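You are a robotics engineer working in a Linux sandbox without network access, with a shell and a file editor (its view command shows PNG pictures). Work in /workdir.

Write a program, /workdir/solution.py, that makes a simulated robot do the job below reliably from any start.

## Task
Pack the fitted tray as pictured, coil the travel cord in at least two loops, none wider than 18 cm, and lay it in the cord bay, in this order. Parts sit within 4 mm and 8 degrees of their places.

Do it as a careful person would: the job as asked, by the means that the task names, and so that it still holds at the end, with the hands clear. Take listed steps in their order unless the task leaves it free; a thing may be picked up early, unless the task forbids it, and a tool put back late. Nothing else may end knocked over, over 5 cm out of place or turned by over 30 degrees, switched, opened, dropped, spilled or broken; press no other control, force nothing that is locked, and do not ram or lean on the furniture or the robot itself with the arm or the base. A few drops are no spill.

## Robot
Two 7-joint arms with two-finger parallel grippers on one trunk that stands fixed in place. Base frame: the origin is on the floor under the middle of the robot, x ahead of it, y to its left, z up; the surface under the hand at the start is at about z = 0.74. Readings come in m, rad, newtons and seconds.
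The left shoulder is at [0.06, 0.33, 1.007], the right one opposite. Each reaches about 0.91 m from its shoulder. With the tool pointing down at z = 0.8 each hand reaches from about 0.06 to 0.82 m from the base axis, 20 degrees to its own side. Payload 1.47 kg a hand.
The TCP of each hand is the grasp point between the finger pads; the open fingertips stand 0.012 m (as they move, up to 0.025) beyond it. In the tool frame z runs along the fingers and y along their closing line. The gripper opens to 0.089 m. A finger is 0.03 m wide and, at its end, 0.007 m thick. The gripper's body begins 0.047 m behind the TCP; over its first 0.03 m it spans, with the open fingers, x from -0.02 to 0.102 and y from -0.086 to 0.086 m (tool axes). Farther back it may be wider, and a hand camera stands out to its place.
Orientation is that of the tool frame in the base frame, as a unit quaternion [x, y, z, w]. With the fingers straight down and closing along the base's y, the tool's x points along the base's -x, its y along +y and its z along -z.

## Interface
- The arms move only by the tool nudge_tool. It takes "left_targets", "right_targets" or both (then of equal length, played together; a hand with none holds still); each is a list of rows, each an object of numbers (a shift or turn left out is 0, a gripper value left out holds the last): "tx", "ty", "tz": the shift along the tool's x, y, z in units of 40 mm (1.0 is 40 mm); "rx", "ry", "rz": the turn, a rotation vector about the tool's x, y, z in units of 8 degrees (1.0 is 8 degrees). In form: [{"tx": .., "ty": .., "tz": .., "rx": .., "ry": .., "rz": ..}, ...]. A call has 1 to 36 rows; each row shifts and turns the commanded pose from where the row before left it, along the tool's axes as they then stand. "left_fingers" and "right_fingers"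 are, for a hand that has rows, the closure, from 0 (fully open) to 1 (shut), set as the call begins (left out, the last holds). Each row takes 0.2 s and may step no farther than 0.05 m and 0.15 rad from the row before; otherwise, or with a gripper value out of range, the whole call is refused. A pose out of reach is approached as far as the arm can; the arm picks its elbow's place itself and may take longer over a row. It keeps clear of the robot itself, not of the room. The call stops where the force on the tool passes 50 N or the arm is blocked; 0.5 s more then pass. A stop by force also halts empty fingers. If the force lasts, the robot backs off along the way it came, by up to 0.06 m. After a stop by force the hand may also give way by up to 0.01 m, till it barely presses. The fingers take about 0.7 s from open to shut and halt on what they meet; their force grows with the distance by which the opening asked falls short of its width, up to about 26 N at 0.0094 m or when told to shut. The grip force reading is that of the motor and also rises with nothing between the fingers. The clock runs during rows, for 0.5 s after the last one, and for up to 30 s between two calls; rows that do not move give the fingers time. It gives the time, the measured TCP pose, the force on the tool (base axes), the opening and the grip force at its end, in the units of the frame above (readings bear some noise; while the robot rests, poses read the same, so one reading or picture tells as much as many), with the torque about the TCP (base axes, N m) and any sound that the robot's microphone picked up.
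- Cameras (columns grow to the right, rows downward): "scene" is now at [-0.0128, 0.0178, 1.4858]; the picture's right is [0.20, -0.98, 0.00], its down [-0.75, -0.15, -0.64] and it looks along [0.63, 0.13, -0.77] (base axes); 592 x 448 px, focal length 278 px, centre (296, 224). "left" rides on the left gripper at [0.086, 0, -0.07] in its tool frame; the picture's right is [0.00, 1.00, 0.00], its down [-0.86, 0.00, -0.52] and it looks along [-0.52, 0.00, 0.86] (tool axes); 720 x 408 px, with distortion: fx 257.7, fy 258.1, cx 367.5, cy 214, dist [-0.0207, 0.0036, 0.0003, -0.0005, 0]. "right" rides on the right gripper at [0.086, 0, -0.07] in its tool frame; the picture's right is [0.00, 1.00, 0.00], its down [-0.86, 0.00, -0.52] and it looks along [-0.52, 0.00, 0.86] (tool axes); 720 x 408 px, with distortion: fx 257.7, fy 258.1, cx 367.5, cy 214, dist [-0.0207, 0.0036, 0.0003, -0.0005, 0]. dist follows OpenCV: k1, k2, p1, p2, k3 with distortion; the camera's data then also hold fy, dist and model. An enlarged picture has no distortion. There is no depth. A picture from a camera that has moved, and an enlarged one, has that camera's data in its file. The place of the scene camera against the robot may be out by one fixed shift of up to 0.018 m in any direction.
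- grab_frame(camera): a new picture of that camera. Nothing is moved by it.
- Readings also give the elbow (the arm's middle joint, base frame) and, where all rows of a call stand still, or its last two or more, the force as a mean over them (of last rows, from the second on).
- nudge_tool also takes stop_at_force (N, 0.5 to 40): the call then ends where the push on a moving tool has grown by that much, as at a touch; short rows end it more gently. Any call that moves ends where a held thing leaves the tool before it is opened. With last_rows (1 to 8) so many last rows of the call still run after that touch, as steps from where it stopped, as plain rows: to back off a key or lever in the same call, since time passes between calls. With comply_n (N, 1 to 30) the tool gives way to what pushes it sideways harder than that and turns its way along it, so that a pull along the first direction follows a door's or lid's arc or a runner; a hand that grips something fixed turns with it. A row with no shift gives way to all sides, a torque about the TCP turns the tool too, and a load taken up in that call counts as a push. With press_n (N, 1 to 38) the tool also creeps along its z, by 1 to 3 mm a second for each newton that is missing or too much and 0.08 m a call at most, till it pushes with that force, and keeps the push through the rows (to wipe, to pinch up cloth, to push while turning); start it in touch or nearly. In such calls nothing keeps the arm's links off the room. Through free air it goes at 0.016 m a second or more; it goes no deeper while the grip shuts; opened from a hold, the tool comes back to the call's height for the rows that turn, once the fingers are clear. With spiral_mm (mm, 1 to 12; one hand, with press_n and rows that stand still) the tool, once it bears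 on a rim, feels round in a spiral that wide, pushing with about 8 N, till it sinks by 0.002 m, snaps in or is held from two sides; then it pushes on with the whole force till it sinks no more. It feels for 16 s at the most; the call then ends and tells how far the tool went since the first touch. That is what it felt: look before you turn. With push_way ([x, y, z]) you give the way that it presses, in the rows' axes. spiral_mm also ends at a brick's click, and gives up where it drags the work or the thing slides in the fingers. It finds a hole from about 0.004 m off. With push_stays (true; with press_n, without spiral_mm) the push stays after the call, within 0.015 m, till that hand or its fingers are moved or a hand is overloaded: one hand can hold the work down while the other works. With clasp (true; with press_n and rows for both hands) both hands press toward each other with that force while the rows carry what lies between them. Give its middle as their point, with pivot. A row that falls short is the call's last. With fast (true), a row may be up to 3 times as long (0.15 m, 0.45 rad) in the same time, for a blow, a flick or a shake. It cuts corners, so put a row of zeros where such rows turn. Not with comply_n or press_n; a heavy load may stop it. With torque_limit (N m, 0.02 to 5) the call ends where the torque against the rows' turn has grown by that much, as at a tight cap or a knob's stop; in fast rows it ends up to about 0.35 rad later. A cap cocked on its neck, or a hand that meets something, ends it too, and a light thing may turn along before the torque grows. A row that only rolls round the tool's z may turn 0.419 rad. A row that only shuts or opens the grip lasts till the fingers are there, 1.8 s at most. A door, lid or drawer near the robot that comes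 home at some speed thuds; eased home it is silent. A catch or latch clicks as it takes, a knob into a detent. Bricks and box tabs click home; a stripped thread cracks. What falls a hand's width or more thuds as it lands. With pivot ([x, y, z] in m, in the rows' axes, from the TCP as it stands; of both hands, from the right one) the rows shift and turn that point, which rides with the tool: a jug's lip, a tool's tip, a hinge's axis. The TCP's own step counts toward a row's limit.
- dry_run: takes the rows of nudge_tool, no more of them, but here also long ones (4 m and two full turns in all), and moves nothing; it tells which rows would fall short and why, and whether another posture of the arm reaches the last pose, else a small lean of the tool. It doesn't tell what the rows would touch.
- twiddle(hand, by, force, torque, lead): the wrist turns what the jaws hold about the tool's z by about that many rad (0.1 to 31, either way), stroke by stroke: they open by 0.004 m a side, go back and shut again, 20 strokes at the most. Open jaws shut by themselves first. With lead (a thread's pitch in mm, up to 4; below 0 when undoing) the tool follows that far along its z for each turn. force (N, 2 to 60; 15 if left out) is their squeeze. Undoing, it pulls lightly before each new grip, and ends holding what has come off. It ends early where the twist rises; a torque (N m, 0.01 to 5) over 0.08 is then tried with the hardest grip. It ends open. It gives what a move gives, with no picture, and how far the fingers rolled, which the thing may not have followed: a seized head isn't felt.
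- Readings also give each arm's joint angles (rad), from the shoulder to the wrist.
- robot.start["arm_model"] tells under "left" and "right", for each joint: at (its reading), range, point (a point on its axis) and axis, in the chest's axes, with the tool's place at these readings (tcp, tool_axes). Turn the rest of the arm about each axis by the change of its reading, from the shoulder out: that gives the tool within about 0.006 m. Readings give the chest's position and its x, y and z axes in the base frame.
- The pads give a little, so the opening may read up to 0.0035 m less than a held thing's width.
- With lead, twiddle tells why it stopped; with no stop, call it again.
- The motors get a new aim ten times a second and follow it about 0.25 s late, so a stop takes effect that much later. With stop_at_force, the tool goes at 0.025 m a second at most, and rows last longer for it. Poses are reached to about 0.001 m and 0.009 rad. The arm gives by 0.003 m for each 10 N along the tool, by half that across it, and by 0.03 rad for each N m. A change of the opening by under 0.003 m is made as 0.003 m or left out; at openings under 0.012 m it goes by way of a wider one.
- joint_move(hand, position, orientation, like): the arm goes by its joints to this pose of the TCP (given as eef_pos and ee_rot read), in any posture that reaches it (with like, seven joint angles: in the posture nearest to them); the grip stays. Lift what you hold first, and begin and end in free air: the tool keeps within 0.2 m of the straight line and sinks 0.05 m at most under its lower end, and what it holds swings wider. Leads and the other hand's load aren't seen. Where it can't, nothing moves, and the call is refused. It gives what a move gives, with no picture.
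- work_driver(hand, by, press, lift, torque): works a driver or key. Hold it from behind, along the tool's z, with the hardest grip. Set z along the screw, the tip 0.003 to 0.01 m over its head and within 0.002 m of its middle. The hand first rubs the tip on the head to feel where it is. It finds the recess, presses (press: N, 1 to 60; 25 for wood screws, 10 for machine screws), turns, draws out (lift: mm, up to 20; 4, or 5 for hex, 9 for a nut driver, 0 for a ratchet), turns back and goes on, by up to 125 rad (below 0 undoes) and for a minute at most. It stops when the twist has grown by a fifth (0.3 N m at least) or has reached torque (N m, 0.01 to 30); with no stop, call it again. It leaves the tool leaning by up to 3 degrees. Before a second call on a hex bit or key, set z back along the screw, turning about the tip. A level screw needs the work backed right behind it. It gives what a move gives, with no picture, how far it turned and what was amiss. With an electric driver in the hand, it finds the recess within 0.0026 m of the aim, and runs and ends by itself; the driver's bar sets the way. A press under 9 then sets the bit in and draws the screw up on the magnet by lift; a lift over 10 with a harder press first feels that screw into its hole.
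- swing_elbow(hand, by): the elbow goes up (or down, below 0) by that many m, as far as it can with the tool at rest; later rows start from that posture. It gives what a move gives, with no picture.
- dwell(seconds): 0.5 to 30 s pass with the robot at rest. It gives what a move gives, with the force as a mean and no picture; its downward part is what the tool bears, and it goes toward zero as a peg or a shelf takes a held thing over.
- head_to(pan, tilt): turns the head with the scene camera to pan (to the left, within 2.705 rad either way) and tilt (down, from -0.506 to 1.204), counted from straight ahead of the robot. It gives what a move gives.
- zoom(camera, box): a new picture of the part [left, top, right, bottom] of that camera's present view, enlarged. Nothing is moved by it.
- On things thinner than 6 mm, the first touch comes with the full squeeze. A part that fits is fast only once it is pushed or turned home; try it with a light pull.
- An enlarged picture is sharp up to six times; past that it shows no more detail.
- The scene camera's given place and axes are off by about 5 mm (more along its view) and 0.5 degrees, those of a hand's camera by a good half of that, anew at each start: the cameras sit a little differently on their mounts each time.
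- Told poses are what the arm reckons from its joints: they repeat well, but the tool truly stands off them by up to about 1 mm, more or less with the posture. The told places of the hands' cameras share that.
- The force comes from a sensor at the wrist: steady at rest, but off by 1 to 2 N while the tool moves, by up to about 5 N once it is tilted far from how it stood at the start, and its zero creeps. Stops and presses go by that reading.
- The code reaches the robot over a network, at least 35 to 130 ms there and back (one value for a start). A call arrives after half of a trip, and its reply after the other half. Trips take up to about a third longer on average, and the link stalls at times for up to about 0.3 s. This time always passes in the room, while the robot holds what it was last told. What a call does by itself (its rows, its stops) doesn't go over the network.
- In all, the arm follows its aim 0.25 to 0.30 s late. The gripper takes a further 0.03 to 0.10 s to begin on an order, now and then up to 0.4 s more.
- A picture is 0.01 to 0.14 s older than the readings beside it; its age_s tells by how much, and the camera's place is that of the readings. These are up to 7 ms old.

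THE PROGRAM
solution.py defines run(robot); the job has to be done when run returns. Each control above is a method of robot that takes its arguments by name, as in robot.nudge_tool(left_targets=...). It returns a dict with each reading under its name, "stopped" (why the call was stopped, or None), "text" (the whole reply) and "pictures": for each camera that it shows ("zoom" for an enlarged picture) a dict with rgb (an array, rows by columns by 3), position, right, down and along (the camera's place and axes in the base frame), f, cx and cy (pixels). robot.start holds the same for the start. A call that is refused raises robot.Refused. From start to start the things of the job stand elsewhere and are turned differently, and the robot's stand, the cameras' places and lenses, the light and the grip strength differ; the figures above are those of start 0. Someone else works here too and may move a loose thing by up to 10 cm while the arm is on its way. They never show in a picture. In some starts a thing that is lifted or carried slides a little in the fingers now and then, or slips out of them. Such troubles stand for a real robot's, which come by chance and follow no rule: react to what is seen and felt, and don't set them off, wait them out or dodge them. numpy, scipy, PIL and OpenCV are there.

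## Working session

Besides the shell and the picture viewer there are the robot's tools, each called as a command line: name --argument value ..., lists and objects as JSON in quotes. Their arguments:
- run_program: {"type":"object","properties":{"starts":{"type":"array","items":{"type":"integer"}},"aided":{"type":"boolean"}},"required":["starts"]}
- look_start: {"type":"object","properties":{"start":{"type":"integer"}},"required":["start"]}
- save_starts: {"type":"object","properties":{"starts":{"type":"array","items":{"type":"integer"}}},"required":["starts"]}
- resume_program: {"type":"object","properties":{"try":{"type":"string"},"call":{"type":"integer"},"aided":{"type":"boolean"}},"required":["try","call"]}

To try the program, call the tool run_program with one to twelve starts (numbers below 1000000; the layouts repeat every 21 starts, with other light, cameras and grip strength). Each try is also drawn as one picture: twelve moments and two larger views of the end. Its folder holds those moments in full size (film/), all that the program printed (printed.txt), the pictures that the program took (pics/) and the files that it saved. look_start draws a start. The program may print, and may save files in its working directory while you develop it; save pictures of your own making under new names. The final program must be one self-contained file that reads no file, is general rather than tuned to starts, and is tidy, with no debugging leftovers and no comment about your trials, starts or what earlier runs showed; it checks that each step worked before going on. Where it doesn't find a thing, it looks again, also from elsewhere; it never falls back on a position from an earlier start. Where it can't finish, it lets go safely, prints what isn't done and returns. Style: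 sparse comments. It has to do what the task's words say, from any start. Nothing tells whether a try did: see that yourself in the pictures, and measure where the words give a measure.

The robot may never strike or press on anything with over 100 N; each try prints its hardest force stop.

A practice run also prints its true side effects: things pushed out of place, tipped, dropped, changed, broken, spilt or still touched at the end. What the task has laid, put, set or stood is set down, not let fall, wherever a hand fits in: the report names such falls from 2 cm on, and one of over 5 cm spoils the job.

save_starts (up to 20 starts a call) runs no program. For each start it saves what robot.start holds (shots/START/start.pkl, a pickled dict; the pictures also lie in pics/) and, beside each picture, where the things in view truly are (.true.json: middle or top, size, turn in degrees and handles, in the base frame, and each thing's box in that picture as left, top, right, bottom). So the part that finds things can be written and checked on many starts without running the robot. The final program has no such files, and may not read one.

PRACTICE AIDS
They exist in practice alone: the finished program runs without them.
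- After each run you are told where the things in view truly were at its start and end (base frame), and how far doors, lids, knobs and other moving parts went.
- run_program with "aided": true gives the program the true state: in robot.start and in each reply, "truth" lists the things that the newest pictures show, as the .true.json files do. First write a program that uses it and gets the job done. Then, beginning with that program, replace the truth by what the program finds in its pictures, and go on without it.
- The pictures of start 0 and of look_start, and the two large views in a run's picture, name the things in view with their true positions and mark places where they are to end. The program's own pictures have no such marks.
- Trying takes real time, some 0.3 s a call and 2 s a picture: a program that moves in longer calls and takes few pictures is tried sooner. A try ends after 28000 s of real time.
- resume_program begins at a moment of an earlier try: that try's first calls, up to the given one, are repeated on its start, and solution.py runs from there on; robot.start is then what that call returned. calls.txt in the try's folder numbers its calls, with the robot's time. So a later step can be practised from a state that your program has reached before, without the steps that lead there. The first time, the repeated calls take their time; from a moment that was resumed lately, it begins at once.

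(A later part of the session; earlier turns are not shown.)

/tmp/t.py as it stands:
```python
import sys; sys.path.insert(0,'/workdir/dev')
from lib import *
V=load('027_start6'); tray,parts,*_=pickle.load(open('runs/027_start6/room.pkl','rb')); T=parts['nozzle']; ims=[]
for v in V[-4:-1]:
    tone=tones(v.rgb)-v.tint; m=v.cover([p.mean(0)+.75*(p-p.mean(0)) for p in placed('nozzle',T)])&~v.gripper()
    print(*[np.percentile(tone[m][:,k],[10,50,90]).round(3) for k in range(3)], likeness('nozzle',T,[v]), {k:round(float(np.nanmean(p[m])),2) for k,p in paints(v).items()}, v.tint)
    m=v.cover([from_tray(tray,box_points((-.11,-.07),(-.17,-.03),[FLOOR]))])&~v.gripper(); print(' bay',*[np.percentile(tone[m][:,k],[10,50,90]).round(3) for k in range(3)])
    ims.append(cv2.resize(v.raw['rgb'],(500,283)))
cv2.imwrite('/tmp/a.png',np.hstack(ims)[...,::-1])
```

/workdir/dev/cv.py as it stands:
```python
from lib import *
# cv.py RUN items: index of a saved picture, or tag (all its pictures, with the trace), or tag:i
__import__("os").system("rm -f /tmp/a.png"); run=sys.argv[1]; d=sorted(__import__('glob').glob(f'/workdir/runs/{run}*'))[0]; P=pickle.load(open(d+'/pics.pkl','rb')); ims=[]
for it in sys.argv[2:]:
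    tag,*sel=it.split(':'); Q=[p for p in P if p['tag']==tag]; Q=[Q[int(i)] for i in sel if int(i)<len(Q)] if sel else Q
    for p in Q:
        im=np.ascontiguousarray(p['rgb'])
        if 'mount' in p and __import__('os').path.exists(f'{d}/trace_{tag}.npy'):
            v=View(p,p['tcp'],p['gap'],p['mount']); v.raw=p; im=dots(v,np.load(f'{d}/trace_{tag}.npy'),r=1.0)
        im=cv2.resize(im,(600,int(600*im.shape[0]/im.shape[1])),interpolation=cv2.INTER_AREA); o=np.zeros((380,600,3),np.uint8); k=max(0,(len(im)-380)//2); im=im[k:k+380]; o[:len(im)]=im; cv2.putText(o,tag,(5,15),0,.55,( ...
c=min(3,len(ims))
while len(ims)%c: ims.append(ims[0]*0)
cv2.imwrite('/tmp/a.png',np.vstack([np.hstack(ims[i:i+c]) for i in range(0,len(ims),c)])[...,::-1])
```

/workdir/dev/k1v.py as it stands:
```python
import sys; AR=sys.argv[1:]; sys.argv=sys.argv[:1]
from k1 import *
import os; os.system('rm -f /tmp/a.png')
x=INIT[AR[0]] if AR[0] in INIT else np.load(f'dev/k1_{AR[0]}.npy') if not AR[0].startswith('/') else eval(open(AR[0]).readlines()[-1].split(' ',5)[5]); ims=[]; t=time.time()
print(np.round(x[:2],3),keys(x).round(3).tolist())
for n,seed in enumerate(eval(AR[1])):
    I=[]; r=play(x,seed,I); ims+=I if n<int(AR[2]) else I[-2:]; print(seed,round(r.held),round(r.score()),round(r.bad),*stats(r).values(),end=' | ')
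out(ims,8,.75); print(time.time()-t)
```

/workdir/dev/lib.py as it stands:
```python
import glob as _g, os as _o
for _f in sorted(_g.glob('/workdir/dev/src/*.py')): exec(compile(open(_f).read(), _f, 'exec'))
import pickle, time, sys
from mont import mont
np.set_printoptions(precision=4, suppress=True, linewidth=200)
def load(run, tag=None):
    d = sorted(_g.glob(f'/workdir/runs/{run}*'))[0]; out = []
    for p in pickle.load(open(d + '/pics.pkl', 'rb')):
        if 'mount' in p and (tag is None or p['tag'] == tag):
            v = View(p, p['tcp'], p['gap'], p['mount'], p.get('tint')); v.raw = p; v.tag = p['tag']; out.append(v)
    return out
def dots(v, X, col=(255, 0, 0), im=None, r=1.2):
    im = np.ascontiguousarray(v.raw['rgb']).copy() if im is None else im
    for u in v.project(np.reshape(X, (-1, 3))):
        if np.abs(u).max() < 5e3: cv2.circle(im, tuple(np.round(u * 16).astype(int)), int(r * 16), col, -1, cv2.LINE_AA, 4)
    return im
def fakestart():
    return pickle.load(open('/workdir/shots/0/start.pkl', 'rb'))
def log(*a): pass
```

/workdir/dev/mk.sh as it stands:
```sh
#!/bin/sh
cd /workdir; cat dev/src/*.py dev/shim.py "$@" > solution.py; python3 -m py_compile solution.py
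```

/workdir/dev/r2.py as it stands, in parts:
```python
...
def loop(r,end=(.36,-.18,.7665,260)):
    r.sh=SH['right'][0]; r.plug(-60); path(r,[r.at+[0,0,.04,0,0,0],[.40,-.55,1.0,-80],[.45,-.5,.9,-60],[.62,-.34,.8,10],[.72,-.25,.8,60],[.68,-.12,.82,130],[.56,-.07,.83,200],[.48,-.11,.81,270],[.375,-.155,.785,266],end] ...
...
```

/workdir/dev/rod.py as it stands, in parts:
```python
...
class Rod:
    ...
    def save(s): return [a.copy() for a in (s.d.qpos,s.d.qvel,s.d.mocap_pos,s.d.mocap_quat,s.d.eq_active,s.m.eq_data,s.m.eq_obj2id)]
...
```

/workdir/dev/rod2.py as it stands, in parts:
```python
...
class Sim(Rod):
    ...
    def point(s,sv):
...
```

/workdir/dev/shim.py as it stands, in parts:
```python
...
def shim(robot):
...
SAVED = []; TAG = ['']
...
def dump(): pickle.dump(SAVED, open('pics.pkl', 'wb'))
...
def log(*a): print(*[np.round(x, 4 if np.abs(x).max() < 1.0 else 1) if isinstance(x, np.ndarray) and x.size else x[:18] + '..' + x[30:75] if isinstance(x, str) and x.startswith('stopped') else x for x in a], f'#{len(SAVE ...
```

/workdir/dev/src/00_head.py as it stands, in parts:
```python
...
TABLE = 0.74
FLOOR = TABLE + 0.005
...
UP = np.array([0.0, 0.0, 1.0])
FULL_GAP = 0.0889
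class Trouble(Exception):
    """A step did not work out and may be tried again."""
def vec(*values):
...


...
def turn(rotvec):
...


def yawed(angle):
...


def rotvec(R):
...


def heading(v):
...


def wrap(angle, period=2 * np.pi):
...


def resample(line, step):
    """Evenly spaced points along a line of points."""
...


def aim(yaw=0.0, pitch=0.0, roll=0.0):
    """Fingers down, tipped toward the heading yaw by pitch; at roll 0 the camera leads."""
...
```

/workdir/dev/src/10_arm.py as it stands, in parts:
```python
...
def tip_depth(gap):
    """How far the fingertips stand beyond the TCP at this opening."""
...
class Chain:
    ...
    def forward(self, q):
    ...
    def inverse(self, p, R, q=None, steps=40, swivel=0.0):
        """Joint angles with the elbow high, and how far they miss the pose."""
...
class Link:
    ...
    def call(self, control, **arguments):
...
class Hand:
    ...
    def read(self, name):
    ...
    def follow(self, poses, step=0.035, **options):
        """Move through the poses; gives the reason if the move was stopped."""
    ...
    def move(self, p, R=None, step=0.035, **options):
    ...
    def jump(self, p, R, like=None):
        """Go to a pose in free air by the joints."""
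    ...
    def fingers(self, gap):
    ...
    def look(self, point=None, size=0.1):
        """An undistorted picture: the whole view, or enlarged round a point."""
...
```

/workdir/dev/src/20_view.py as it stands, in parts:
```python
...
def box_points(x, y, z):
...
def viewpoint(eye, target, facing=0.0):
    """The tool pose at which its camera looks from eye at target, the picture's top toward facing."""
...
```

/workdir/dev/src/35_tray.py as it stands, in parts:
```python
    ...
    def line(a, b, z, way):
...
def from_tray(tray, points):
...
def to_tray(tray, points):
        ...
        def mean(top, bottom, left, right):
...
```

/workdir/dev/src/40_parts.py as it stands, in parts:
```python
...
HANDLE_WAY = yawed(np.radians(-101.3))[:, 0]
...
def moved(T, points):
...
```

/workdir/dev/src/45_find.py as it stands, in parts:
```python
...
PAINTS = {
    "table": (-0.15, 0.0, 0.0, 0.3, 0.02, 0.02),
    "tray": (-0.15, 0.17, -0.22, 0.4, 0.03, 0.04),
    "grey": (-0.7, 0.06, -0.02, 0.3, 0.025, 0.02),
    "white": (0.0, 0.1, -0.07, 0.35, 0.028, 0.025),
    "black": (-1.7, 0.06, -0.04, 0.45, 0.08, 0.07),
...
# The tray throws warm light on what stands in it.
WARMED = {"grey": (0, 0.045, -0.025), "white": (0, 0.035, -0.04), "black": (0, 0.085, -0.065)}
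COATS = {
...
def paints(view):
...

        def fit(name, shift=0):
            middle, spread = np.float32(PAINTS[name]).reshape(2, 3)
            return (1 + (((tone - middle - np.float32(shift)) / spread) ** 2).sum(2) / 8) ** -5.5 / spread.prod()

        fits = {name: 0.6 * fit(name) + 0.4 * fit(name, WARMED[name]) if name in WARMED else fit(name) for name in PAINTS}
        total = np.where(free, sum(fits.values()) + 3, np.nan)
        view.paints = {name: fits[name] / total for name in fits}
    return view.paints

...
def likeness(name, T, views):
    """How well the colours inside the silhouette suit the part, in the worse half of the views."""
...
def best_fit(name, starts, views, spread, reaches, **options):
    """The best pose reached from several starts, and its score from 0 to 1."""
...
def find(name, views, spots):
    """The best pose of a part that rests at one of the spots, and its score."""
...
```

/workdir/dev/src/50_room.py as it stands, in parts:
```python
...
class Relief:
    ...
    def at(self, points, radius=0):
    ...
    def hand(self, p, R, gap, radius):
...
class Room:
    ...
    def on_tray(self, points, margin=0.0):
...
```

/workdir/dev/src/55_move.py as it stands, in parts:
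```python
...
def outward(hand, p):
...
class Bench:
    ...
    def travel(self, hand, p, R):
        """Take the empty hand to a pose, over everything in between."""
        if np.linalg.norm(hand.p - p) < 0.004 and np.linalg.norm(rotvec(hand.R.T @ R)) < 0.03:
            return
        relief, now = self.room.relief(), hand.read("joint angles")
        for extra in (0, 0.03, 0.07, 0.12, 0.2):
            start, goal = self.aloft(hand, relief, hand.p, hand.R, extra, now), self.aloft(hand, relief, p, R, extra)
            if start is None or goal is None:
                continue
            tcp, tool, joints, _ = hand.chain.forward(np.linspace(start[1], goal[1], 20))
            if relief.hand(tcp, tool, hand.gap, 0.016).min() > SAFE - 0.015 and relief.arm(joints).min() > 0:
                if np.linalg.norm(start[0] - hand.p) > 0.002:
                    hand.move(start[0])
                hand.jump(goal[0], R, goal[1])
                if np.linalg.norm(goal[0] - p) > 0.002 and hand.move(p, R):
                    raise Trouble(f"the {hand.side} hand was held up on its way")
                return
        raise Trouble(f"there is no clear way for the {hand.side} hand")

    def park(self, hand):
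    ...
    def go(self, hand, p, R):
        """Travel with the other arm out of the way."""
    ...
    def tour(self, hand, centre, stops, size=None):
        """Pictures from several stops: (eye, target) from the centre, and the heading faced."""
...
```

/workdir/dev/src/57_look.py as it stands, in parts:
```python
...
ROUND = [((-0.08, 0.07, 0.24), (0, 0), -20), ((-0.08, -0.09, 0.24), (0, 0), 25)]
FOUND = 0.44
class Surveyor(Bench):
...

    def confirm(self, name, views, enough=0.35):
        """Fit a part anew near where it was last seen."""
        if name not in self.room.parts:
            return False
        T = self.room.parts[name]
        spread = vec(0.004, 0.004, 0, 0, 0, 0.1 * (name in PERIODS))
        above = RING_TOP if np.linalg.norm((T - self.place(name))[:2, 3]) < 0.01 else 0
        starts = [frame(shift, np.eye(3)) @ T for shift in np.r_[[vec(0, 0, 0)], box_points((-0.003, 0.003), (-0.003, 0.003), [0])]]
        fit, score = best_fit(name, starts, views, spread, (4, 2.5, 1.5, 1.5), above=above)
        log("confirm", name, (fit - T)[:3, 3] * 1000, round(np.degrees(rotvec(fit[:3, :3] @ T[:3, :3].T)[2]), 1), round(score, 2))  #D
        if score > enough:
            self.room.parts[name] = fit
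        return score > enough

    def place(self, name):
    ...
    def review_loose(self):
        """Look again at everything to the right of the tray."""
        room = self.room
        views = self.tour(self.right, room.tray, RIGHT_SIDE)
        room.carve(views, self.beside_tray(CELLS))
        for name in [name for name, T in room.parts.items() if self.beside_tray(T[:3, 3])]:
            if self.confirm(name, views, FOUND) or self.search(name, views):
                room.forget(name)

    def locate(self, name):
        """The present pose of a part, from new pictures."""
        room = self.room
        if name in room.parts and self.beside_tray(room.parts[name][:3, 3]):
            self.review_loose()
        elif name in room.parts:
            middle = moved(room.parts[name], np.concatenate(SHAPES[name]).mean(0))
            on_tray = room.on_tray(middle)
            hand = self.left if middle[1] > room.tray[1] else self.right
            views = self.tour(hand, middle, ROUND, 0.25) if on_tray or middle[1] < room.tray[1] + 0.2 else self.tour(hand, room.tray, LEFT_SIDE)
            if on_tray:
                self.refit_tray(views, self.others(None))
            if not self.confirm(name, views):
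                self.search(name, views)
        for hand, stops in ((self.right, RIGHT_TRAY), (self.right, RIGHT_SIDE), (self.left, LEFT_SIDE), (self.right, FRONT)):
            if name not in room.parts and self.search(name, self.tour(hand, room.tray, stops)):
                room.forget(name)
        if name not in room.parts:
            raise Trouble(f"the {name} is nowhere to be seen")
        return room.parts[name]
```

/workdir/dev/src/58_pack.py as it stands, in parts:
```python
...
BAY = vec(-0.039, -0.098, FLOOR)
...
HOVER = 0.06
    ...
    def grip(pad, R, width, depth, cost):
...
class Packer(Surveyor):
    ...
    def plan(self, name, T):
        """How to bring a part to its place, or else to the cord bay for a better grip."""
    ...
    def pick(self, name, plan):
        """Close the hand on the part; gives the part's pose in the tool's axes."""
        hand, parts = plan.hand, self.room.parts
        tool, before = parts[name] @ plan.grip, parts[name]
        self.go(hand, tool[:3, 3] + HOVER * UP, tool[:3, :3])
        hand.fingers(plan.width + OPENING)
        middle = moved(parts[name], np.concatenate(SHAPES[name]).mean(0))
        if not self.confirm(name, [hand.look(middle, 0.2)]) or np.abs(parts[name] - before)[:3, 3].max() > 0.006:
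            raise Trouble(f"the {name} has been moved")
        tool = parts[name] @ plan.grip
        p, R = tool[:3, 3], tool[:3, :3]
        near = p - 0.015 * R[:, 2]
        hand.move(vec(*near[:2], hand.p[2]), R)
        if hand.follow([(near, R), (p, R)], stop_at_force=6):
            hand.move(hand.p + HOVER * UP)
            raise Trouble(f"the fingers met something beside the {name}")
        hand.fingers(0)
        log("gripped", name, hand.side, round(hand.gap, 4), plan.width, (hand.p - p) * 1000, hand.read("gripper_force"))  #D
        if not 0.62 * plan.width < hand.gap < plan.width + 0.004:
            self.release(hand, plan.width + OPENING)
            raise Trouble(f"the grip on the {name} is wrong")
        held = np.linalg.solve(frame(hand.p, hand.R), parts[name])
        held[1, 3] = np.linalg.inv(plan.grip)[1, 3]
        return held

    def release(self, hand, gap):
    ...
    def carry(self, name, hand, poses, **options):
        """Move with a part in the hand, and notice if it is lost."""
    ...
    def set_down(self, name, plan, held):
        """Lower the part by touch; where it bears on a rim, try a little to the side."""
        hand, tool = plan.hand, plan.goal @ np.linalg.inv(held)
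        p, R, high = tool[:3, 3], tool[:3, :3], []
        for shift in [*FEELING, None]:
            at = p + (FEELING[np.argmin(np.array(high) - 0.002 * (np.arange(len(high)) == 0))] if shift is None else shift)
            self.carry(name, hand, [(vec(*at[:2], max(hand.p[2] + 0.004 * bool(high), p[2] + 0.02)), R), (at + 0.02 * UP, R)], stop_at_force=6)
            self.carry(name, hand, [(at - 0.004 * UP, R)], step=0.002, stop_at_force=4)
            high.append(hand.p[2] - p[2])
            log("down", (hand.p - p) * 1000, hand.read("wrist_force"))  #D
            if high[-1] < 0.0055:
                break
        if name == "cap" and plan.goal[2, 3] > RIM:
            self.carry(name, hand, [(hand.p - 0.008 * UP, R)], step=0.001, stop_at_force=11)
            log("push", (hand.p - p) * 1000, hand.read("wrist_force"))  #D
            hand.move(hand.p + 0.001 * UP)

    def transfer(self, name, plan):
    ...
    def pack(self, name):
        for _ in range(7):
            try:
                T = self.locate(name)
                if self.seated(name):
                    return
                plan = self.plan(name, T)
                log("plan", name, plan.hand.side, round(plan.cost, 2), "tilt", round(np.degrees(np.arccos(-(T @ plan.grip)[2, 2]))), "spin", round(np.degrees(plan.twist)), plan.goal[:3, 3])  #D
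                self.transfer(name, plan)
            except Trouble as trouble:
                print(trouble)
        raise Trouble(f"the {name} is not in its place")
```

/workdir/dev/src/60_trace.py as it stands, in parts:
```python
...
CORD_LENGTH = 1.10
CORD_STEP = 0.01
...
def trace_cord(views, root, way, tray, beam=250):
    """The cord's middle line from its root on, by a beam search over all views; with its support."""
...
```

View /tmp/a.png

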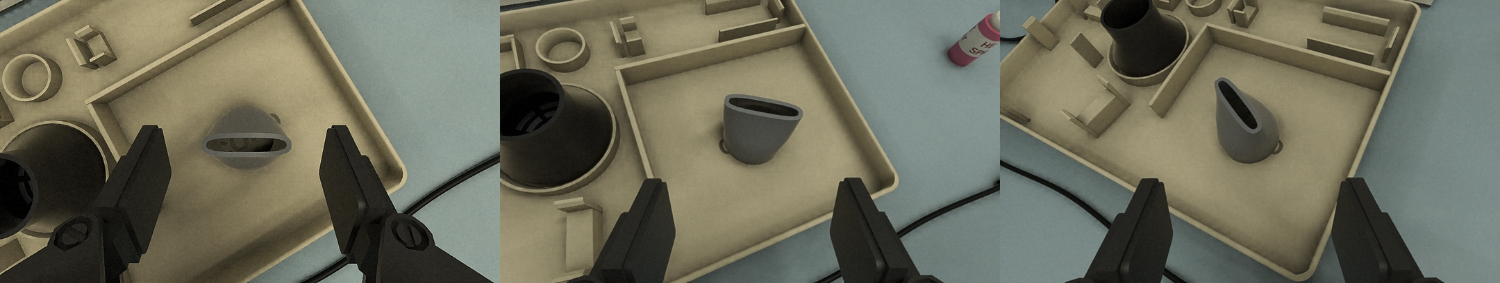

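```bash
cd /workdir; python3 - <<'E'
p='dev/src/45_find.py'; s=open(p).read()
s=s.replace('''WARMED = {"grey": (0, 0.045, -0.025), "white": (0, 0.035, -0.04), "black": (0, 0.085, -0.065)}''','''WARMED = {"grey": vec(0, 0.075, -0.08), "white": vec(0, 0.04, -0.045), "black": vec(0, 0.11, -0.11)}''')
s=s.replace('''        def fit(name, shift=0):
            middle, spread = np.float32(PAINTS[name]).reshape(2, 3)
            return (1 + (((tone - middle - np.float32(shift)) / spread) ** 2).sum(2) / 8) ** -5.5 / spread.prod()

        fits = {name: 0.6 * fit(name) + 0.4 * fit(name, WARMED[name]) if name in WARMED else fit(name) for name in PAINTS}
''','''        def fit(name, shift=0):
            middle, spread = np.float32(PAINTS[name]).reshape(2, 3)
            return (1 + (((tone - middle - np.float32(shift)) / spread) ** 2).sum(2) / 8) ** -5.5 / spread.prod()

        fits = {name: fit(name) for name in PAINTS}
        for name, shift in WARMED.items():
            fits[name] = 0.55 * fits[name] + 0.25 * fit(name, shift / 2) + 0.2 * fit(name, shift)
''')
open(p,'w').write(s)
p='dev/src/57_look.py'; s=open(p).read()
s=s.replace('''    def confirm(self, name, views, enough=0.35):''','''    def confirm(self, name, views):''')
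s=s.replace('''        log("confirm", name, (fit - T)[:3, 3] * 1000, round(np.degrees(rotvec(fit[:3, :3] @ T[:3, :3].T)[2]), 1), round(score, 2))  #D
        if score > enough:
            self.room.parts[name] = fit
        return score > enough
''','''        colour = likeness(name, fit, views)
        log("confirm", name, (fit - T)[:3, 3] * 1000, round(np.degrees(rotvec(fit[:3, :3] @ T[:3, :3].T)[2]), 1), round(colour, 2), round(score / (colour + 1e-9), 2))  #D
        there = colour > 0.2 and score > 0.55 * colour
        if there:
            self.room.parts[name] = fit
        return there
''')
s=s.replace("self.confirm(name, views, FOUND)","self.confirm(name, views)")
open(p,'w').write(s)
p='dev/src/58_pack.py'; s=open(p).read()
s=s.replace('''            self.carry(name, hand, [(hand.p - 0.008 * UP, R)], step=0.001, stop_at_force=11)
            log("push", (hand.p - p) * 1000, hand.read("wrist_force"))  #D
            hand.move(hand.p + 0.001 * UP)
''','''            for force in (16, 24):
                self.carry(name, hand, [(hand.p - 0.012 * UP, R)], step=0.001, stop_at_force=force)
                log("push", force, (hand.p - p) * 1000, hand.read("wrist_force"))  #D
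                if hand.p[2] - p[2] < high[-1] - 0.0011:
                    break
            hand.move(vec(*at[:2], hand.p[2] + 0.0005), R)
''')
s=s.replace('''"tilt", round(np.degrees(np.arccos(-(T @ plan.grip)[2, 2])))''','''"tilt", round(np.degrees(np.arccos(-0.9999 * (T @ plan.grip)[2, 2])))''')
open(p,'w').write(s)
E
python3 /tmp/t.py | grep -v bay; python3 dev/t_col.py | awk '{print $1,$2,$NF}' | tr '\n' ';'; python3 dev/t_find.py "range(1,12,2)" x; tail -2 /tmp/k1a.log
```

```text
[-1.141 -0.513 -0.253] [0.106 0.132 0.18 ] [-0.225 -0.1   -0.04 ] 0.4868321 {'table': 0.0, 'tray': 0.2, 'grey': 0.37, 'white': 0.26, 'black': 0.11, 'pink': 0.0, 'wood': 0.04, 'blue': 0.0} [ 4.9115 -0.0976 -0.0511]
[-1.392 -0.61  -0.51 ] [0.095 0.11  0.146] [-0.19  -0.066 -0.041] 0.66121197 {'table': 0.0, 'tray': 0.04, 'grey': 0.56, 'white': 0.24, 'black': 0.14, 'pink': 0.0, 'wood': 0.01, 'blue': 0.0} [ 4.8982 -0.1132 -0.0259]
[-1.82  -0.6   -0.336] [0.096 0.122 0.154] [-0.192 -0.097 -0.035] 0.5141716 {'table': 0.0, 'tray': 0.07, 'grey': 0.4, 'white': 0.31, 'black': 0.19, 'pink': 0.0, 'wood': 0.01, 'blue': 0.0} [ 4.8982 -0.1132 -0.0259]
017 diffuser 0.69;017 nozzle 0.69;017 adapter 0.56;017 spray 0.54;017 cap 0.91;017 brush 0.87;017 dryer 0.75;bay [-0.29 -0.19];018 diffuser 0.73;018 nozzle 0.71;018 adapter 0.61;018 spray 0.51;018 cap 0.91;018 brush 0.88;018 dryer 0.74;bay [-0.26 -0.19];1 dif 0.78/0.13 2.0s| noz 0.73/0.24 1.9s| ada 0.79/0.40 1.1s| spr 0.78/0.30 0.5s| cap 0.81/0.37 0.4s| bru 0.70/0.09 1.4s| dry 0.58/0.58 2.2s| plu 0.52/0.28 1.7s| 
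3 dif 0.68/0.14 1.8s| noz 0.66/0.26 1.4s| ada 0.82/0.41 1.0s| spr 0.71/0.36 0.5s| cap 0.74/0.33 0.4s| bru 0.68/0.11 1.4s| dry 0.59/0.59 2.7s| plu 0.48/0.24 1.4s| 
5 dif 0.69/0.15 1.9s| noz 0.78/0.26 2.0s| ada 0.80/0.38 1.1s| spr 0.72/0.31 0.5s| cap 0.75/0.24 0.4s| bru 0.67/0.10 1.4s| dry 0.61/0.61 2.3s| plu 0.47/0.35 1.6s| 
7 dif 0.76/0.17 1.9s| noz 0.73/0.26 1.6s| ada 0.73/0.41 1.0s| spr 0.75/0.34 0.7s| cap 0.76/0.28 0.3s| bru 0.72/0.11 1.3s| dry 0.61/0.61 2.6s| plu 0.50/0.33 1.4s| 
9 dif 0.80/0.12 1.7s| noz 0.79/0.26 1.7s| ada 0.83/0.36 1.1s| spr 0.75/0.37 0.6s| cap 0.85/0.27 0.4s| bru 0.73/0.09 1.3s| dry 0.54/0.54 2.5s| plu 0.55/0.26 1.5s| 
11 dif 0.73/0.22 1.7s| noz 0.71/0.22 1.8s| ada 0.91/0.39 0.9s| spr 0.78/0.33 0.5s| cap 0.89/0.31 0.4s| bru 0.76/0.11 1.2s| dry 0.59/0.59 2.1s| plu 0.58/0.28 1.5s| 
90 9.44 40.57 s 0.37 [0.642, 0.061, 0.693, -0.075, 0.89, 100.077, 0.66, 0.067, 0.945, 106.459, 0.595, 0.113, 0.904, 150.582, 0.45, 0.098, 0.893, 222.273, 0.481, 0.108, 0.835, 362.802, 0.573, -0.036, 0.778, 348.856, 0.446, 15.796, 18.108, 3.641, -3.005, -9.653]
91 3.94 57.26 s 0.36 [0.644, 0.064, 0.683, -0.079, 0.893, 98.154, 0.661, 0.074, 0.945, 100.621, 0.6, 0.125, 0.9, 152.413, 0.447, 0.094, 0.891, 219.925, 0.482, 0.11, 0.835, 361.995, 0.573, -0.041, 0.777, 350.596, -0.14, 15.825, 19.485, 3.852, -3.432, -8.706]
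```

```bash
cd /workdir; awk '{print $1,$2,$3,$5}' /tmp/k1a.log | tail -40 | tr '\n' ';'; python3 dev/k1v.py /tmp/k1a.log "range(100,112)" 1
```

```text
52 8.64 54.87 0.43;53 11.76 38.58 0.43;54 10.78 30.61 0.42;55 12.98 50.11 0.42;56 2.77 41.25 0.4;57 5.84 36.77 0.4;58 13.7 71.91 0.39;59 4.99 29.62 0.39;60 2.66 29.19 0.39;61 9.8 33.29 0.39;62 1.67 33.77 0.37;63 3.21 27.53 0.36;64 1.03 60.61 0.35;65 10.75 37.22 0.34;66 2.38 26.46 0.34;67 7.8 44.95 0.34;68 9.58 42.15 0.34;69 2.66 35.77 0.34;70 4.07 47.29 0.35;71 6.92 28.9 0.34;72 5.23 29.85 0.34;73 2.17 37.12 0.33;74 13.77 35.94 0.32;75 11.1 42.52 0.32;76 3.36 66.01 0.32;77 6.42 31.28 0.32;78 14.71 46.12 0.33;79 3.4 48.93 0.33;80 2.5 29.24 0.33;81 18.16 41.42 0.34;82 8.76 61.63 0.34;83 4.98 22.51 0.34;84 2.88 24.14 0.34;85 9.07 53.15 0.35;86 10.16 35.67 0.36;87 3.73 49.91 0.37;88 3.77 74.94 0.38;89 5.71 27.35 0.38;90 9.44 40.57 0.37;91 3.94 57.26 0.36;[0.642 0.063] [[0.694, -0.077, 0.894, 96.59, -0.946, 8.163], [0.663, 0.07, 0.946, 99.545, -1.892, 16.326], [0.594, 0.13, 0.9, 153.912, 8.033, 10.706], [0.447, 0.09, 0.89, 219.557, 17.958, 5.087], [0.481, 0.108, 0.836, 358.938, 7.695, -1.548], [0.573, -0.042, 0.777, 349.931, -2.567, -8.184]]
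100 8 4 0 2.39 2.54 -1 0 52 | 101 15 5 0 2.29 2.48 -2 0 58 | 102 51 300 0 0.49 0.37 226 26 42 | 103 6 11 0 2.23 2.37 8 3 36 | 104 7 5 0 2.37 2.54 -2 0 62 | 105 1 2 0 2.39 2.56 -2 0 47 | 106 30 85 0 2.17 1.46 43 7 57 | 107 41 7 0 2.25 2.45 14 3 43 | 108 19 31 0 2.27 2.49 24 6 43 | 109 1 3 0 2.39 2.56 -2 0 51 | 110 33 28 0 2.28 2.48 13 8 51 | 111 5 5 0 2.33 2.5 0 1 49 | 44.36355113983154
```

View /tmp/a.png

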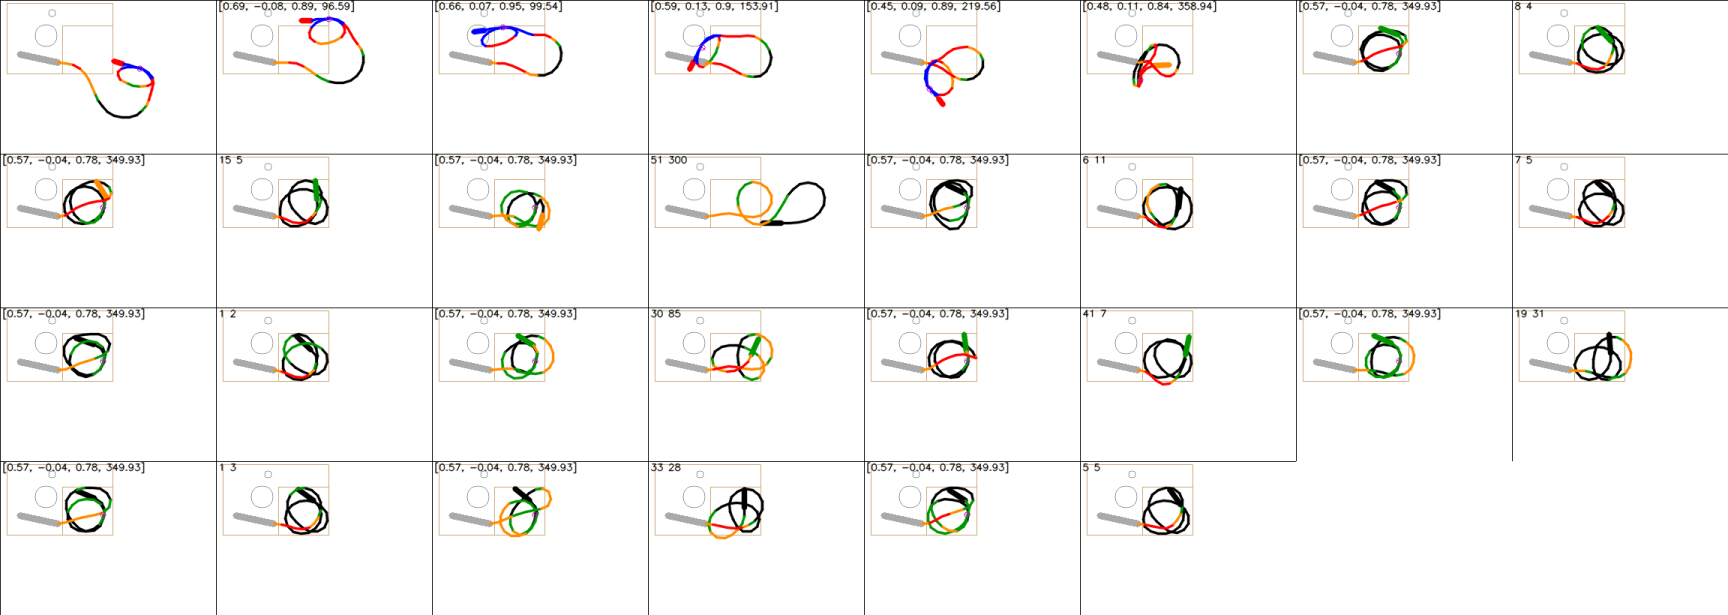

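```bash
cd /workdir; cat > dev/src/62_coil.py <<'E'
# ---------------------------------------------------------------- coiling the cord

# The cord is springy, so no twist may stay in it. Its plug is first led round to lie across it; this ring is
# then pinched shut and turned once more round on its way into the bay, which makes the second loop.
# Keys of a stroke: x, y in the tray's frame, z, the heading of the cord in the grip, and the hand's lean along x and y.
STRETCH = vec((-0.225, -0.66, 1.0, -80), (-0.175, -0.61, 0.90, -60), (-0.005, -0.45, 0.80, 10), (0.055, -0.40, 0.79, 40))
AROUND = vec((0.095, -0.36, 0.80, 60), (0.055, -0.23, 0.82, 130), (-0.065, -0.18, 0.83, 200), (-0.145, -0.22, 0.81, 250),
             (-0.22, -0.225, 0.795, 262), (-0.285, -0.262, 0.785, 262))
RAISED = vec(-0.205, -0.30, 0.88, -85, 0, 0)
UNFLIPPED = vec(-0.105, -0.28, 0.90, 75, 0, 0)
WINDING = vec((0.068, -0.187, 0.893, 100, 0.5, 8.5), (0.038, -0.042, 0.946, 105, 1, 17), (-0.026, 0.012, 0.90, 152, 10, 10.5),
              (-0.177, -0.016, 0.892, 221, 19, 4), (-0.143, -0.002, 0.835, 362, 8, -2.5), (-0.052, -0.151, 0.777, 350, -3.5, -9))
PINCH_AT, TAIL = 0.64, 0.063  # from the dryer to the crossing, and from there to the plug
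PLUG_GRIP = TABLE + 0.026
OVER_CORD = [((-0.205, -0.36, 0.38), (-0.205, -0.36), 90), ((-0.005, -0.16, 0.38), (-0.105, -0.13), 90),
             ((-0.275, -0.16, 0.38), (-0.205, -0.11), 90), ((-0.175, -0.01, 0.38), (-0.175, 0.02), 90)]
Crossing = collections.namedtuple("Crossing", "first tail point heading angle")


def headings(cord):
    return np.degrees(np.unwrap(heading(np.gradient(cord, axis=0))))


def crossing(cord):
    """Where the cord's end lies across it, or None."""
    fine = resample(cord, 0.002)
    s, angle = np.linspace(0, CORD_LENGTH, len(fine)), headings(fine)
    apart = np.linalg.norm(fine[:, None, :2] - fine[:, :2], axis=2)
    apart[(s[:, None] > s - 0.25) | (s < 0.8) | (s[:, None] < 0.35)] = 1
    i, j = np.unravel_index(apart.argmin(), apart.shape)
    between = angle[i] - angle[j] + 360
    if apart[i, j] < 0.004 and 10 < between < 130:
        return Crossing(s[i], CORD_LENGTH - s[j], (fine[i] + fine[j]) / 2, angle[i] - between / 2, between)
    return None


def leaned(hand, p, R):
    """The same attitude, tipped outward as far as the arm needs to reach the point."""
    way, angle = outward(hand, p), np.radians(np.arange(0, 45, 0.5))
    far, high = (p - hand.chain.shoulder) @ way, p[2] - hand.chain.shoulder[2]
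    wrist = np.hypot(far - 0.247 * np.sin(angle) - 0.076 * np.cos(angle), high + 0.247 * np.cos(angle) - 0.076 * np.sin(angle))
    more = angle[(wrist < 0.638).argmax()] - np.arcsin(R[:, 2] @ way)
    return turn(max(more, 0) * np.clip((far - 0.55) / 0.07, 0, 1) * np.cross(way, UP)) @ R


class Coiler(Packer):
    """Coils the cord with the right hand; back tells whether the tool's x points back along the cord."""

    def pose(self, key, back):
        x, y, z, course, lean_x, lean_y = np.r_[key, np.zeros(6 - len(key))]
        p = from_tray(self.room.tray, vec(x, y, z))
        R = yawed(self.room.tray[2]) @ turn(np.radians([lean_y, -lean_x, 0])) @ aim(np.radians(course - 180 * back))
        return p, leaned(self.right, p, R)

    def key(self, point, course):
        return np.r_[to_tray(self.room.tray, point), course - np.degrees(self.room.tray[2])]

    def stroke(self, keys, back):
        keys, poses = [np.r_[key, np.zeros(6 - len(key))] for key in keys], []
        for a, b in zip(keys, keys[1:]):
            n = int(max(np.linalg.norm(b[:3] - a[:3]) / 0.022, abs(b[3] - a[3]) / 7)) + 1
            poses += [self.pose(key, back) for key in np.linspace(a, b, n + 1)[1:]]
        stop = self.right.follow(poses)
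        log("stroke", stop, keys[-1][:4], (self.right.p - poses[-1][0]) * 1000, np.degrees(np.linalg.norm(rotvec(self.right.R.T @ poses[-1][1]))).round(1), self.right.read("joint angles").round(2), self.right.gap)  #D
        return stop

    def trace(self, stops=OVER_CORD):
        """The cord's line and the plug's pose."""
        self.right.fingers(0)
        views = self.tour(self.right, self.room.tray, stops)
        dryer = self.room.parts["dryer"]
        cord, support = trace_cord(views, moved(dryer, vec(0.054, 0, 0) + 0.136 * HANDLE_WAY), dryer[:3, :3] @ HANDLE_WAY,
                                   self.room.tray * [1, 1, 0])
        plug, score = self.find_plug(views, cord[-1])
        log("trace", support.mean().round(2), support.min().round(2), "end", to_tray(self.room.tray, cord[-1]), headings(cord)[-1].round(), "plug", to_tray(self.room.tray, plug[:3, 3]), np.degrees(heading(plug[:3, 0])).round(), round(score, 2), crossing(cord)); np.save(f"trace_{TAG[0]}.npy", cord)  #D
        return cord, plug

    def find_plug(self, views, near):
        spots = near * [1, 1, 0] + box_points(*[np.arange(-0.06, 0.06, 0.004)] * 2, [TABLE])
        spots[self.room.on_tray(spots), 2] = FLOOR
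        return find("plug", views, spots)

    def take_plug(self, plug, course, back):
        """Grip the plug, which points about along course; gives the key of the grip."""
        hand = self.right
        for height in (HOVER, 0):
            course += np.degrees(wrap(heading(plug[:3, 0]) - np.radians(course)))
            key = self.key(vec(*(plug[:3, 3] - 0.006 * plug[:3, 0])[:2], plug[2, 3] + 0.017), course)
            p, R = self.pose(key, back)
            if height:
                self.go(hand, p + height * UP, R)
                hand.fingers(0.05)
                fit, score = best_fit("plug", [plug], [hand.look(plug[:3, 3], 0.16)], vec(0.004, 0.004, 0, 0, 0, 0.1), (5, 3, 2, 1.5))
                log("plug", (fit - plug)[:3, 3] * 1000, round(score, 2))  #D
                if score < 0.25:
                    raise Trouble("the plug has been moved")
                plug = fit
        hand.move(p + 0.025 * UP, R)
        if hand.move(p, R, stop_at_force=6) or not 0.02 < hand.fingers(0) < 0.033:
            self.release(hand, 0.05)
            raise Trouble("the grip on the plug is wrong")
        return key

    def lead(self, plug, course, keys, back):
        """Take the plug through the keys and set it down under the last; gives about where it lies."""
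        hand = self.right
        first = self.take_plug(plug, course, back)
        last = vec(*keys[-1][:2], PLUG_GRIP + 0.0005, keys[-1][3])
        self.stroke([first, first + vec(0, 0, 0.025, 0), *keys, last], back)
        if hand.gap < 0.015:
            hand.move(hand.p + HOVER * UP)
            raise Trouble("the plug slipped out of the fingers")
        for gap in (0.029, 0.033, 0.04, 0.05, 0.065):
            hand.fingers(gap)
        hand.move(hand.p + 0.025 * UP, step=0.004)
        hand.move(hand.p + 0.05 * UP)

    def make_loop(self):
        TAG[0] = "a"  #D
        cord, plug = self.trace()
        self.lead(plug, headings(cord)[-1], STRETCH, False)
        TAG[0] = "b"  #D
        self.right.fingers(0)
        spot = from_tray(self.room.tray, STRETCH[-1, :3])
        plug, score = self.find_plug(self.tour(self.right, spot, ROUND, 0.25), spot)
        log("plug", to_tray(self.room.tray, plug[:3, 3]), np.degrees(heading(plug[:3, 0])).round(), round(score, 2))  #D
        self.lead(plug, STRETCH[-1, 3], AROUND, True)

    def adjust_loop(self):
        """Shift the plug till the crossing is where it should be."""
        for i in range(4):
            TAG[0] = f"c{i}"  #D
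            cord, plug = self.trace()
            cross = crossing(cord)
            if cross and abs(cross.first - PINCH_AT) < 0.012 and abs(cross.tail - TAIL) < 0.012:
                return cross
            course = headings(cord)[-1]
            course += np.degrees(wrap(heading(plug[:3, 0]) - np.radians(course)))
            shift = (cord[round(PINCH_AT / CORD_STEP)] - cord[round((CORD_LENGTH - TAIL) / CORD_STEP)]) * [1, 1, 0]
            log("shift", shift)  #D
            self.lead(plug, course, [self.key(plug[:3, 3] - 0.006 * plug[:3, 0] + shift + 0.035 * UP, course)], True)
        raise Trouble("the cord does not stay in a loop")

    def pinch(self, cross):
        """Grip both strands at the crossing, with the wrist flipped so that it can turn on afterwards."""
        hand, gaps = self.right, (0.072, 0.062, 0.053, 0.044, 0.034, 0.024, 0.014, 0)
        key = self.key(vec(*cross.point[:2], TABLE + tip_depth(gaps[0])), cross.heading)
        p, R = self.pose(key, True)
        q, _ = hand.chain.inverse(p + 0.16 * UP, R @ yawed(np.pi))
        q[0, 4:6] = 2.9, -q[0, 5]
        hand.jump(p + 0.16 * UP, R, hand.chain.inverse(p + 0.16 * UP, R, q, 100, 0.35)[0][0])
        hand.fingers(gaps[0])
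        hand.move(p + 0.03 * UP, R)
        hand.look(cross.point, 0.12)  #D
        hand.move(p + 0.008 * UP, R)
        hand.move(p - 0.004 * UP, R, step=0.001, stop_at_force=3)
        log("touch", (hand.p - p) * 1000)  #D
        ground = hand.p[2] - tip_depth(hand.gap)
        for gap in gaps[1:]:
            hand.move(vec(*p[:2], ground + tip_depth(max(gap, 0.005)) + 0.0002), R, right_fingers=1 - gap / FULL_GAP)
        for _ in range(4):
            hand.fingers(0)
            log("pinch", hand.gap, hand.read("gripper_force"))  #D
            if hand.read("gripper_force") > 20:
                break
            hand.fingers(hand.gap + 0.0032)
        hand.look(cross.point, 0.08)  #D
        key[2] = hand.p[2]
        return key

    def swap_wrist(self, p, R, q):
        """Go over to another posture of the wrist in small steps, the TCP on a straight line."""
        hand = self.right
        start, angles = hand.p, hand.read("joint angles")
        for u in np.linspace(0, 1, 11)[1:]:
            step = angles + u * (q - angles)
            for _ in range(10):
                tcp, tool, points, axes = hand.chain.forward(step)
                step[[0, 1, 3]] += np.linalg.solve(np.cross(axes[0], tcp[0] - points[0])[[0, 1, 3]].T, start + u * (p - start) - tcp[0])
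            hand.jump(tcp[0], tool[0], step)

    def wind(self, cross):
        hand = self.right
        key = self.pinch(cross)
        self.stroke([key, key + vec(0, 0, 0.04, 0), RAISED], True)
        p, R = self.pose(UNFLIPPED, True)
        self.swap_wrist(p, R, hand.chain.inverse(p, R)[0][0])
        self.stroke([UNFLIPPED, *WINDING], True)
E
cat > dev/mkctx.py <<'E'
import sys,pickle,zlib,base64,numpy as np
d=sys.argv[1]; t=list(pickle.load(open(f'/workdir/runs/{d}/room.pkl','rb'))); t[6]=np.round(t[6],2).astype(np.float16)
open(f'/workdir/dev/ctx_{d}.py','w').write(f'''import zlib, base64
def restore(robot):
    shim(robot); b = Coiler(robot); r = b.room
    r.tray, r.parts, b.left.mount, b.left.tint, b.right.mount, b.right.tint, seen, r.walls = pickle.loads(zlib.decompress(base64.b64decode({base64.b64encode(zlib.compress(pickle.dumps(t),9))!r})))
    r.seen = seen.astype(np.float32); b.cord_trails = False; return b
def snap(b, tag, box=(130, 150, 430, 377)): SAVED.append(dict(b.link.call('zoom', camera='scene', box=list(box))['pictures']['zoom'], tag=tag))
def leftwatch(b):
    t = b.room.tray * [1, 1, 0]; b.left.fingers(0); b.travel(b.left, *viewpoint(t + vec(-.175, .22, 1.1), t + vec(-.085, -.15, .8), -1.3))
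def watchl(b, tag, size=.42):
    TAG[0] = tag; b.left.look(b.room.tray * [1, 1, 0] + vec(-.06, -.12, .8), size)
''')
E
for s in 2 3 5 7; do python3 dev/mkctx.py 027_start$s; tail -n 12 runs/027_start$s/calls.txt | cut -c1-100 | head -3; done
cat > dev/e_c1.py <<'E'
def run(robot):
    b = restore(robot); R, L = b.right, b.left
    try:
        b.make_loop(); cross = b.adjust_loop()
        b.park(R); leftwatch(b); TAG[0] = 'p'
        b.go = lambda hand, p, Q: b.travel(hand, p, Q)
        b.travel(R, cross.point + .2 * UP, aim(np.radians(cross.heading)))
        b.wind(cross); watchl(b, 'w')
        R.fingers(.012); R.fingers(.02); R.move(R.p - .04 * R.R[:, 2], step=.005); R.move(R.p + .12 * UP); watchl(b, 'w')
        del b.go; TAG[0] = 'e'; R.fingers(0)
        b.tour(R, from_tray(b.room.tray, BAY), [((-.03, -.09, .27), (0, 0), 90), ((-.09, .03, .27), (0, 0), 90), ((.07, 0, .27), (0, 0), 90), ((0, 0, .3), (0, 0), 90)], .25)
    except Trouble as t: print('gave up', t)
    finally: dump()
E
sh dev/mk.sh dev/ctx_027_start7.py dev/e_c1.py; tail -3 runs/027_start7/calls.txt | cut -c1-150
```

```text
252 462.7 s nudge_tool
253 462.8 s zoom
254 464.0 s nudge_tool
302 542.9 s nudge_tool
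303 543.0 s zoom
304 544.3 s nudge_tool
316 585.1 s nudge_tool
317 585.2 s zoom
318 586.5 s nudge_tool
248 464.7 s nudge_tool
249 464.8 s zoom
250 466.1 s nudge_tool
257 478.4 s joint_move
258 478.6 s zoom
259 481.0 s joint_move
```

resume_program --try "027_start7" --call 259 --aided true

```text
start 7: the program ran to its end; ended at 701 s after 139 calls; force stops 0; side effects: none; picture: runs/028_start7/film.png
truly, at the start (base frame, m): blue travel dryer middle [0.731, 0.453, 0.761], turned -92.0 degrees; diffuser bowl middle [0.67, -0.222, 0.768], turned -88.0 degrees; styling nozzle middle [0.897, -0.21, 0.767], turned 29.0 degrees; plug adapter middle [0.424, -0.366, 0.76], turned -84.0 degrees; heat spray middle [0.534, -0.162, 0.775], turned -32.0 degrees; round brush middle [0.768, -0.198, 0.755], turned -91.0 degrees; heat spray cap middle [0.403, -0.157, 0.752], turned -163.0 degrees; travel cord middle [0.511, 0.258, 0.743]; cord bay top [0.586, 0.012, 0.745], turned -90.0 degrees; travel dryer plug middle [0.465, -0.223, 0.748], turned -180.0 degrees; fitted tray middle [0.625, 0.11, 0.762], turned -90.0 degrees; motor carrier middle [0.6, -0.43, 0.752], turned -90.0 degrees; lint filter middle [0.5, -0.44, 0.749], turned -90.0 degrees; mica sleeve middle [0.7, -0.44, 0.771], turned -90.0 degrees; fan rotor middle [0.6, -0.53, 0.753], turned -90.0 degrees; filter cap middle [0.5, -0.53, 0.752], turned -90.0 degrees
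truly, at the end (base frame, m): blue travel dryer middle [0.595, 0.197, 0.781], turned -89.0 degrees; diffuser bowl middle [0.636, 0.159, 0.773], turned -73.0 degrees; styling nozzle middle [0.715, 0.259, 0.772], turned 91.0 degrees; plug adapter middle [0.715, 0.194, 0.765], turned -90.0 degrees; heat spray middle [0.715, 0.137, 0.78], turned -34.0 degrees; round brush middle [0.711, 0.014, 0.761], turned -91.0 degrees; heat spray cap middle [0.715, 0.137, 0.807], turned -164.0 degrees; travel cord middle [0.396, 0.021, 0.749]; cord bay top [0.586, 0.012, 0.745], turned -90.0 degrees; travel dryer plug middle [0.266, -0.114, 0.749], turned 136.0 degrees; fitted tray middle [0.625, 0.11, 0.762], turned -90.0 degrees
gave up the cord does not stay in a loop
```

```bash
cd /workdir; cut -c1-260 runs/028_start7/log.txt; python3 dev/cv.py 028 c0:0:2 c1:2 c2:2 c3:2:3
```

```text
trace 0.67 0.52 end [-0.1607 -0.3289  0.7417] -33.0 plug [-0.1218 -0.3521  0.749 ] -31.0 0.34 None #4
plug [ 0.329  -0.6431  0.    ] 0.75 #5
stroke None [ 0.1 -0.4  0.8 40. ] [ 0.4208 -0.9634  0.    ] 0.3 [-0.   0.8  0.1  1.5 -0.1  0.8 -0.6] 0.0257 #5
plug [ 0.0676 -0.3952  0.749 ] 15.0 0.53 #7
plug [-0.2058  0.3056  0.    ] 0.89 #8
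stroke None [ -0.3  -0.3   0.8 262. ] [-0.2  2.  -0.1] 0.4 [-0.9  0.1  1.4  2.7 -0.2  0.4 -0.7] 0.0261 #8
trace 0.65 0.53 end [-0.2757 -0.1956  0.7535] 240.0 plug [-0.2937 -0.2266  0.749 ] -118.0 0.44 Crossing(first=np.float64(0.6388384754990927), tail=np.float64(0.02595281306715047), point=array([ 0.365 , -0.0642,  0.75  ]), heading=np.float64(-101.99705137864191
shift [-0.0289 -0.0163 -0.    ] #12
plug [ 0.4 -1.4  0. ] 0.81 #13
stroke None [ -0.3  -0.2   0.8 242. ] [-0.0477 -0.4467  0.    ] 0.5 [ 0.6 -0.   0.1  2.8  0.   0.4 -0.4] 0.0265 #13
trace 0.66 0.53 end [-0.2999 -0.2075  0.7501] 240.0 plug [-0.3219 -0.2402  0.749 ] -123.0 0.61 Crossing(first=np.float64(0.6468239564428313), tail=np.float64(0.04591651542649733), point=array([ 0.3596, -0.0683,  0.7472]), heading=np.float64(-115.4273679315403)
shift [-0.0151  0.0021 -0.    ] #17
plug [ 0.5767 -0.6931  0.    ] 0.8 #18
stroke None [ -0.3  -0.2   0.8 237.2] [0.1 1.2 0.4] 0.4 [ 0.7 -0.1  0.1  2.8  0.   0.4 -0.3] 0.0261 #18
trace 0.65 0.52 end [-0.3143 -0.1986  0.7492] 230.0 plug [-0.3383 -0.2277  0.749 ] -129.0 0.61 Crossing(first=np.float64(0.636842105263158), tail=np.float64(0.04591651542649733), point=array([ 0.3475, -0.062 ,  0.7445]), heading=np.float64(-118.00567800962875)
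shift [-0.0132 -0.0063 -0.    ] #22
plug [ 0.313  -0.2513  0.    ] 0.82 #23
stroke None [ -0.3  -0.2   0.8 230.8] [-0.2737 -0.2092  0.    ] 0.1 [ 0.7 -0.1  0.   2.8  0.   0.4 -0.1] 0.0261 #23
trace 0.66 0.52 end [-0.3195 -0.1875  0.7472] 219.0 plug [-0.3472 -0.2175  0.749 ] -134.0 0.63 Crossing(first=np.float64(0.6328493647912886), tail=np.float64(0.04392014519056264), point=array([ 0.3434, -0.0556,  0.7431]), heading=np.float64(-120.5839880877175)
shift [-0.0142 -0.0089 -0.    ] #27
plug [ 0.2029 -0.6486  0.    ] 0.8 #28
stroke None [ -0.4  -0.2   0.8 225.9] [-0.0502  0.5555 -0.5   ] 0.4 [ 0.8 -0.1  0.   2.8  0.   0.4  0. ] 0.0261 #28
```

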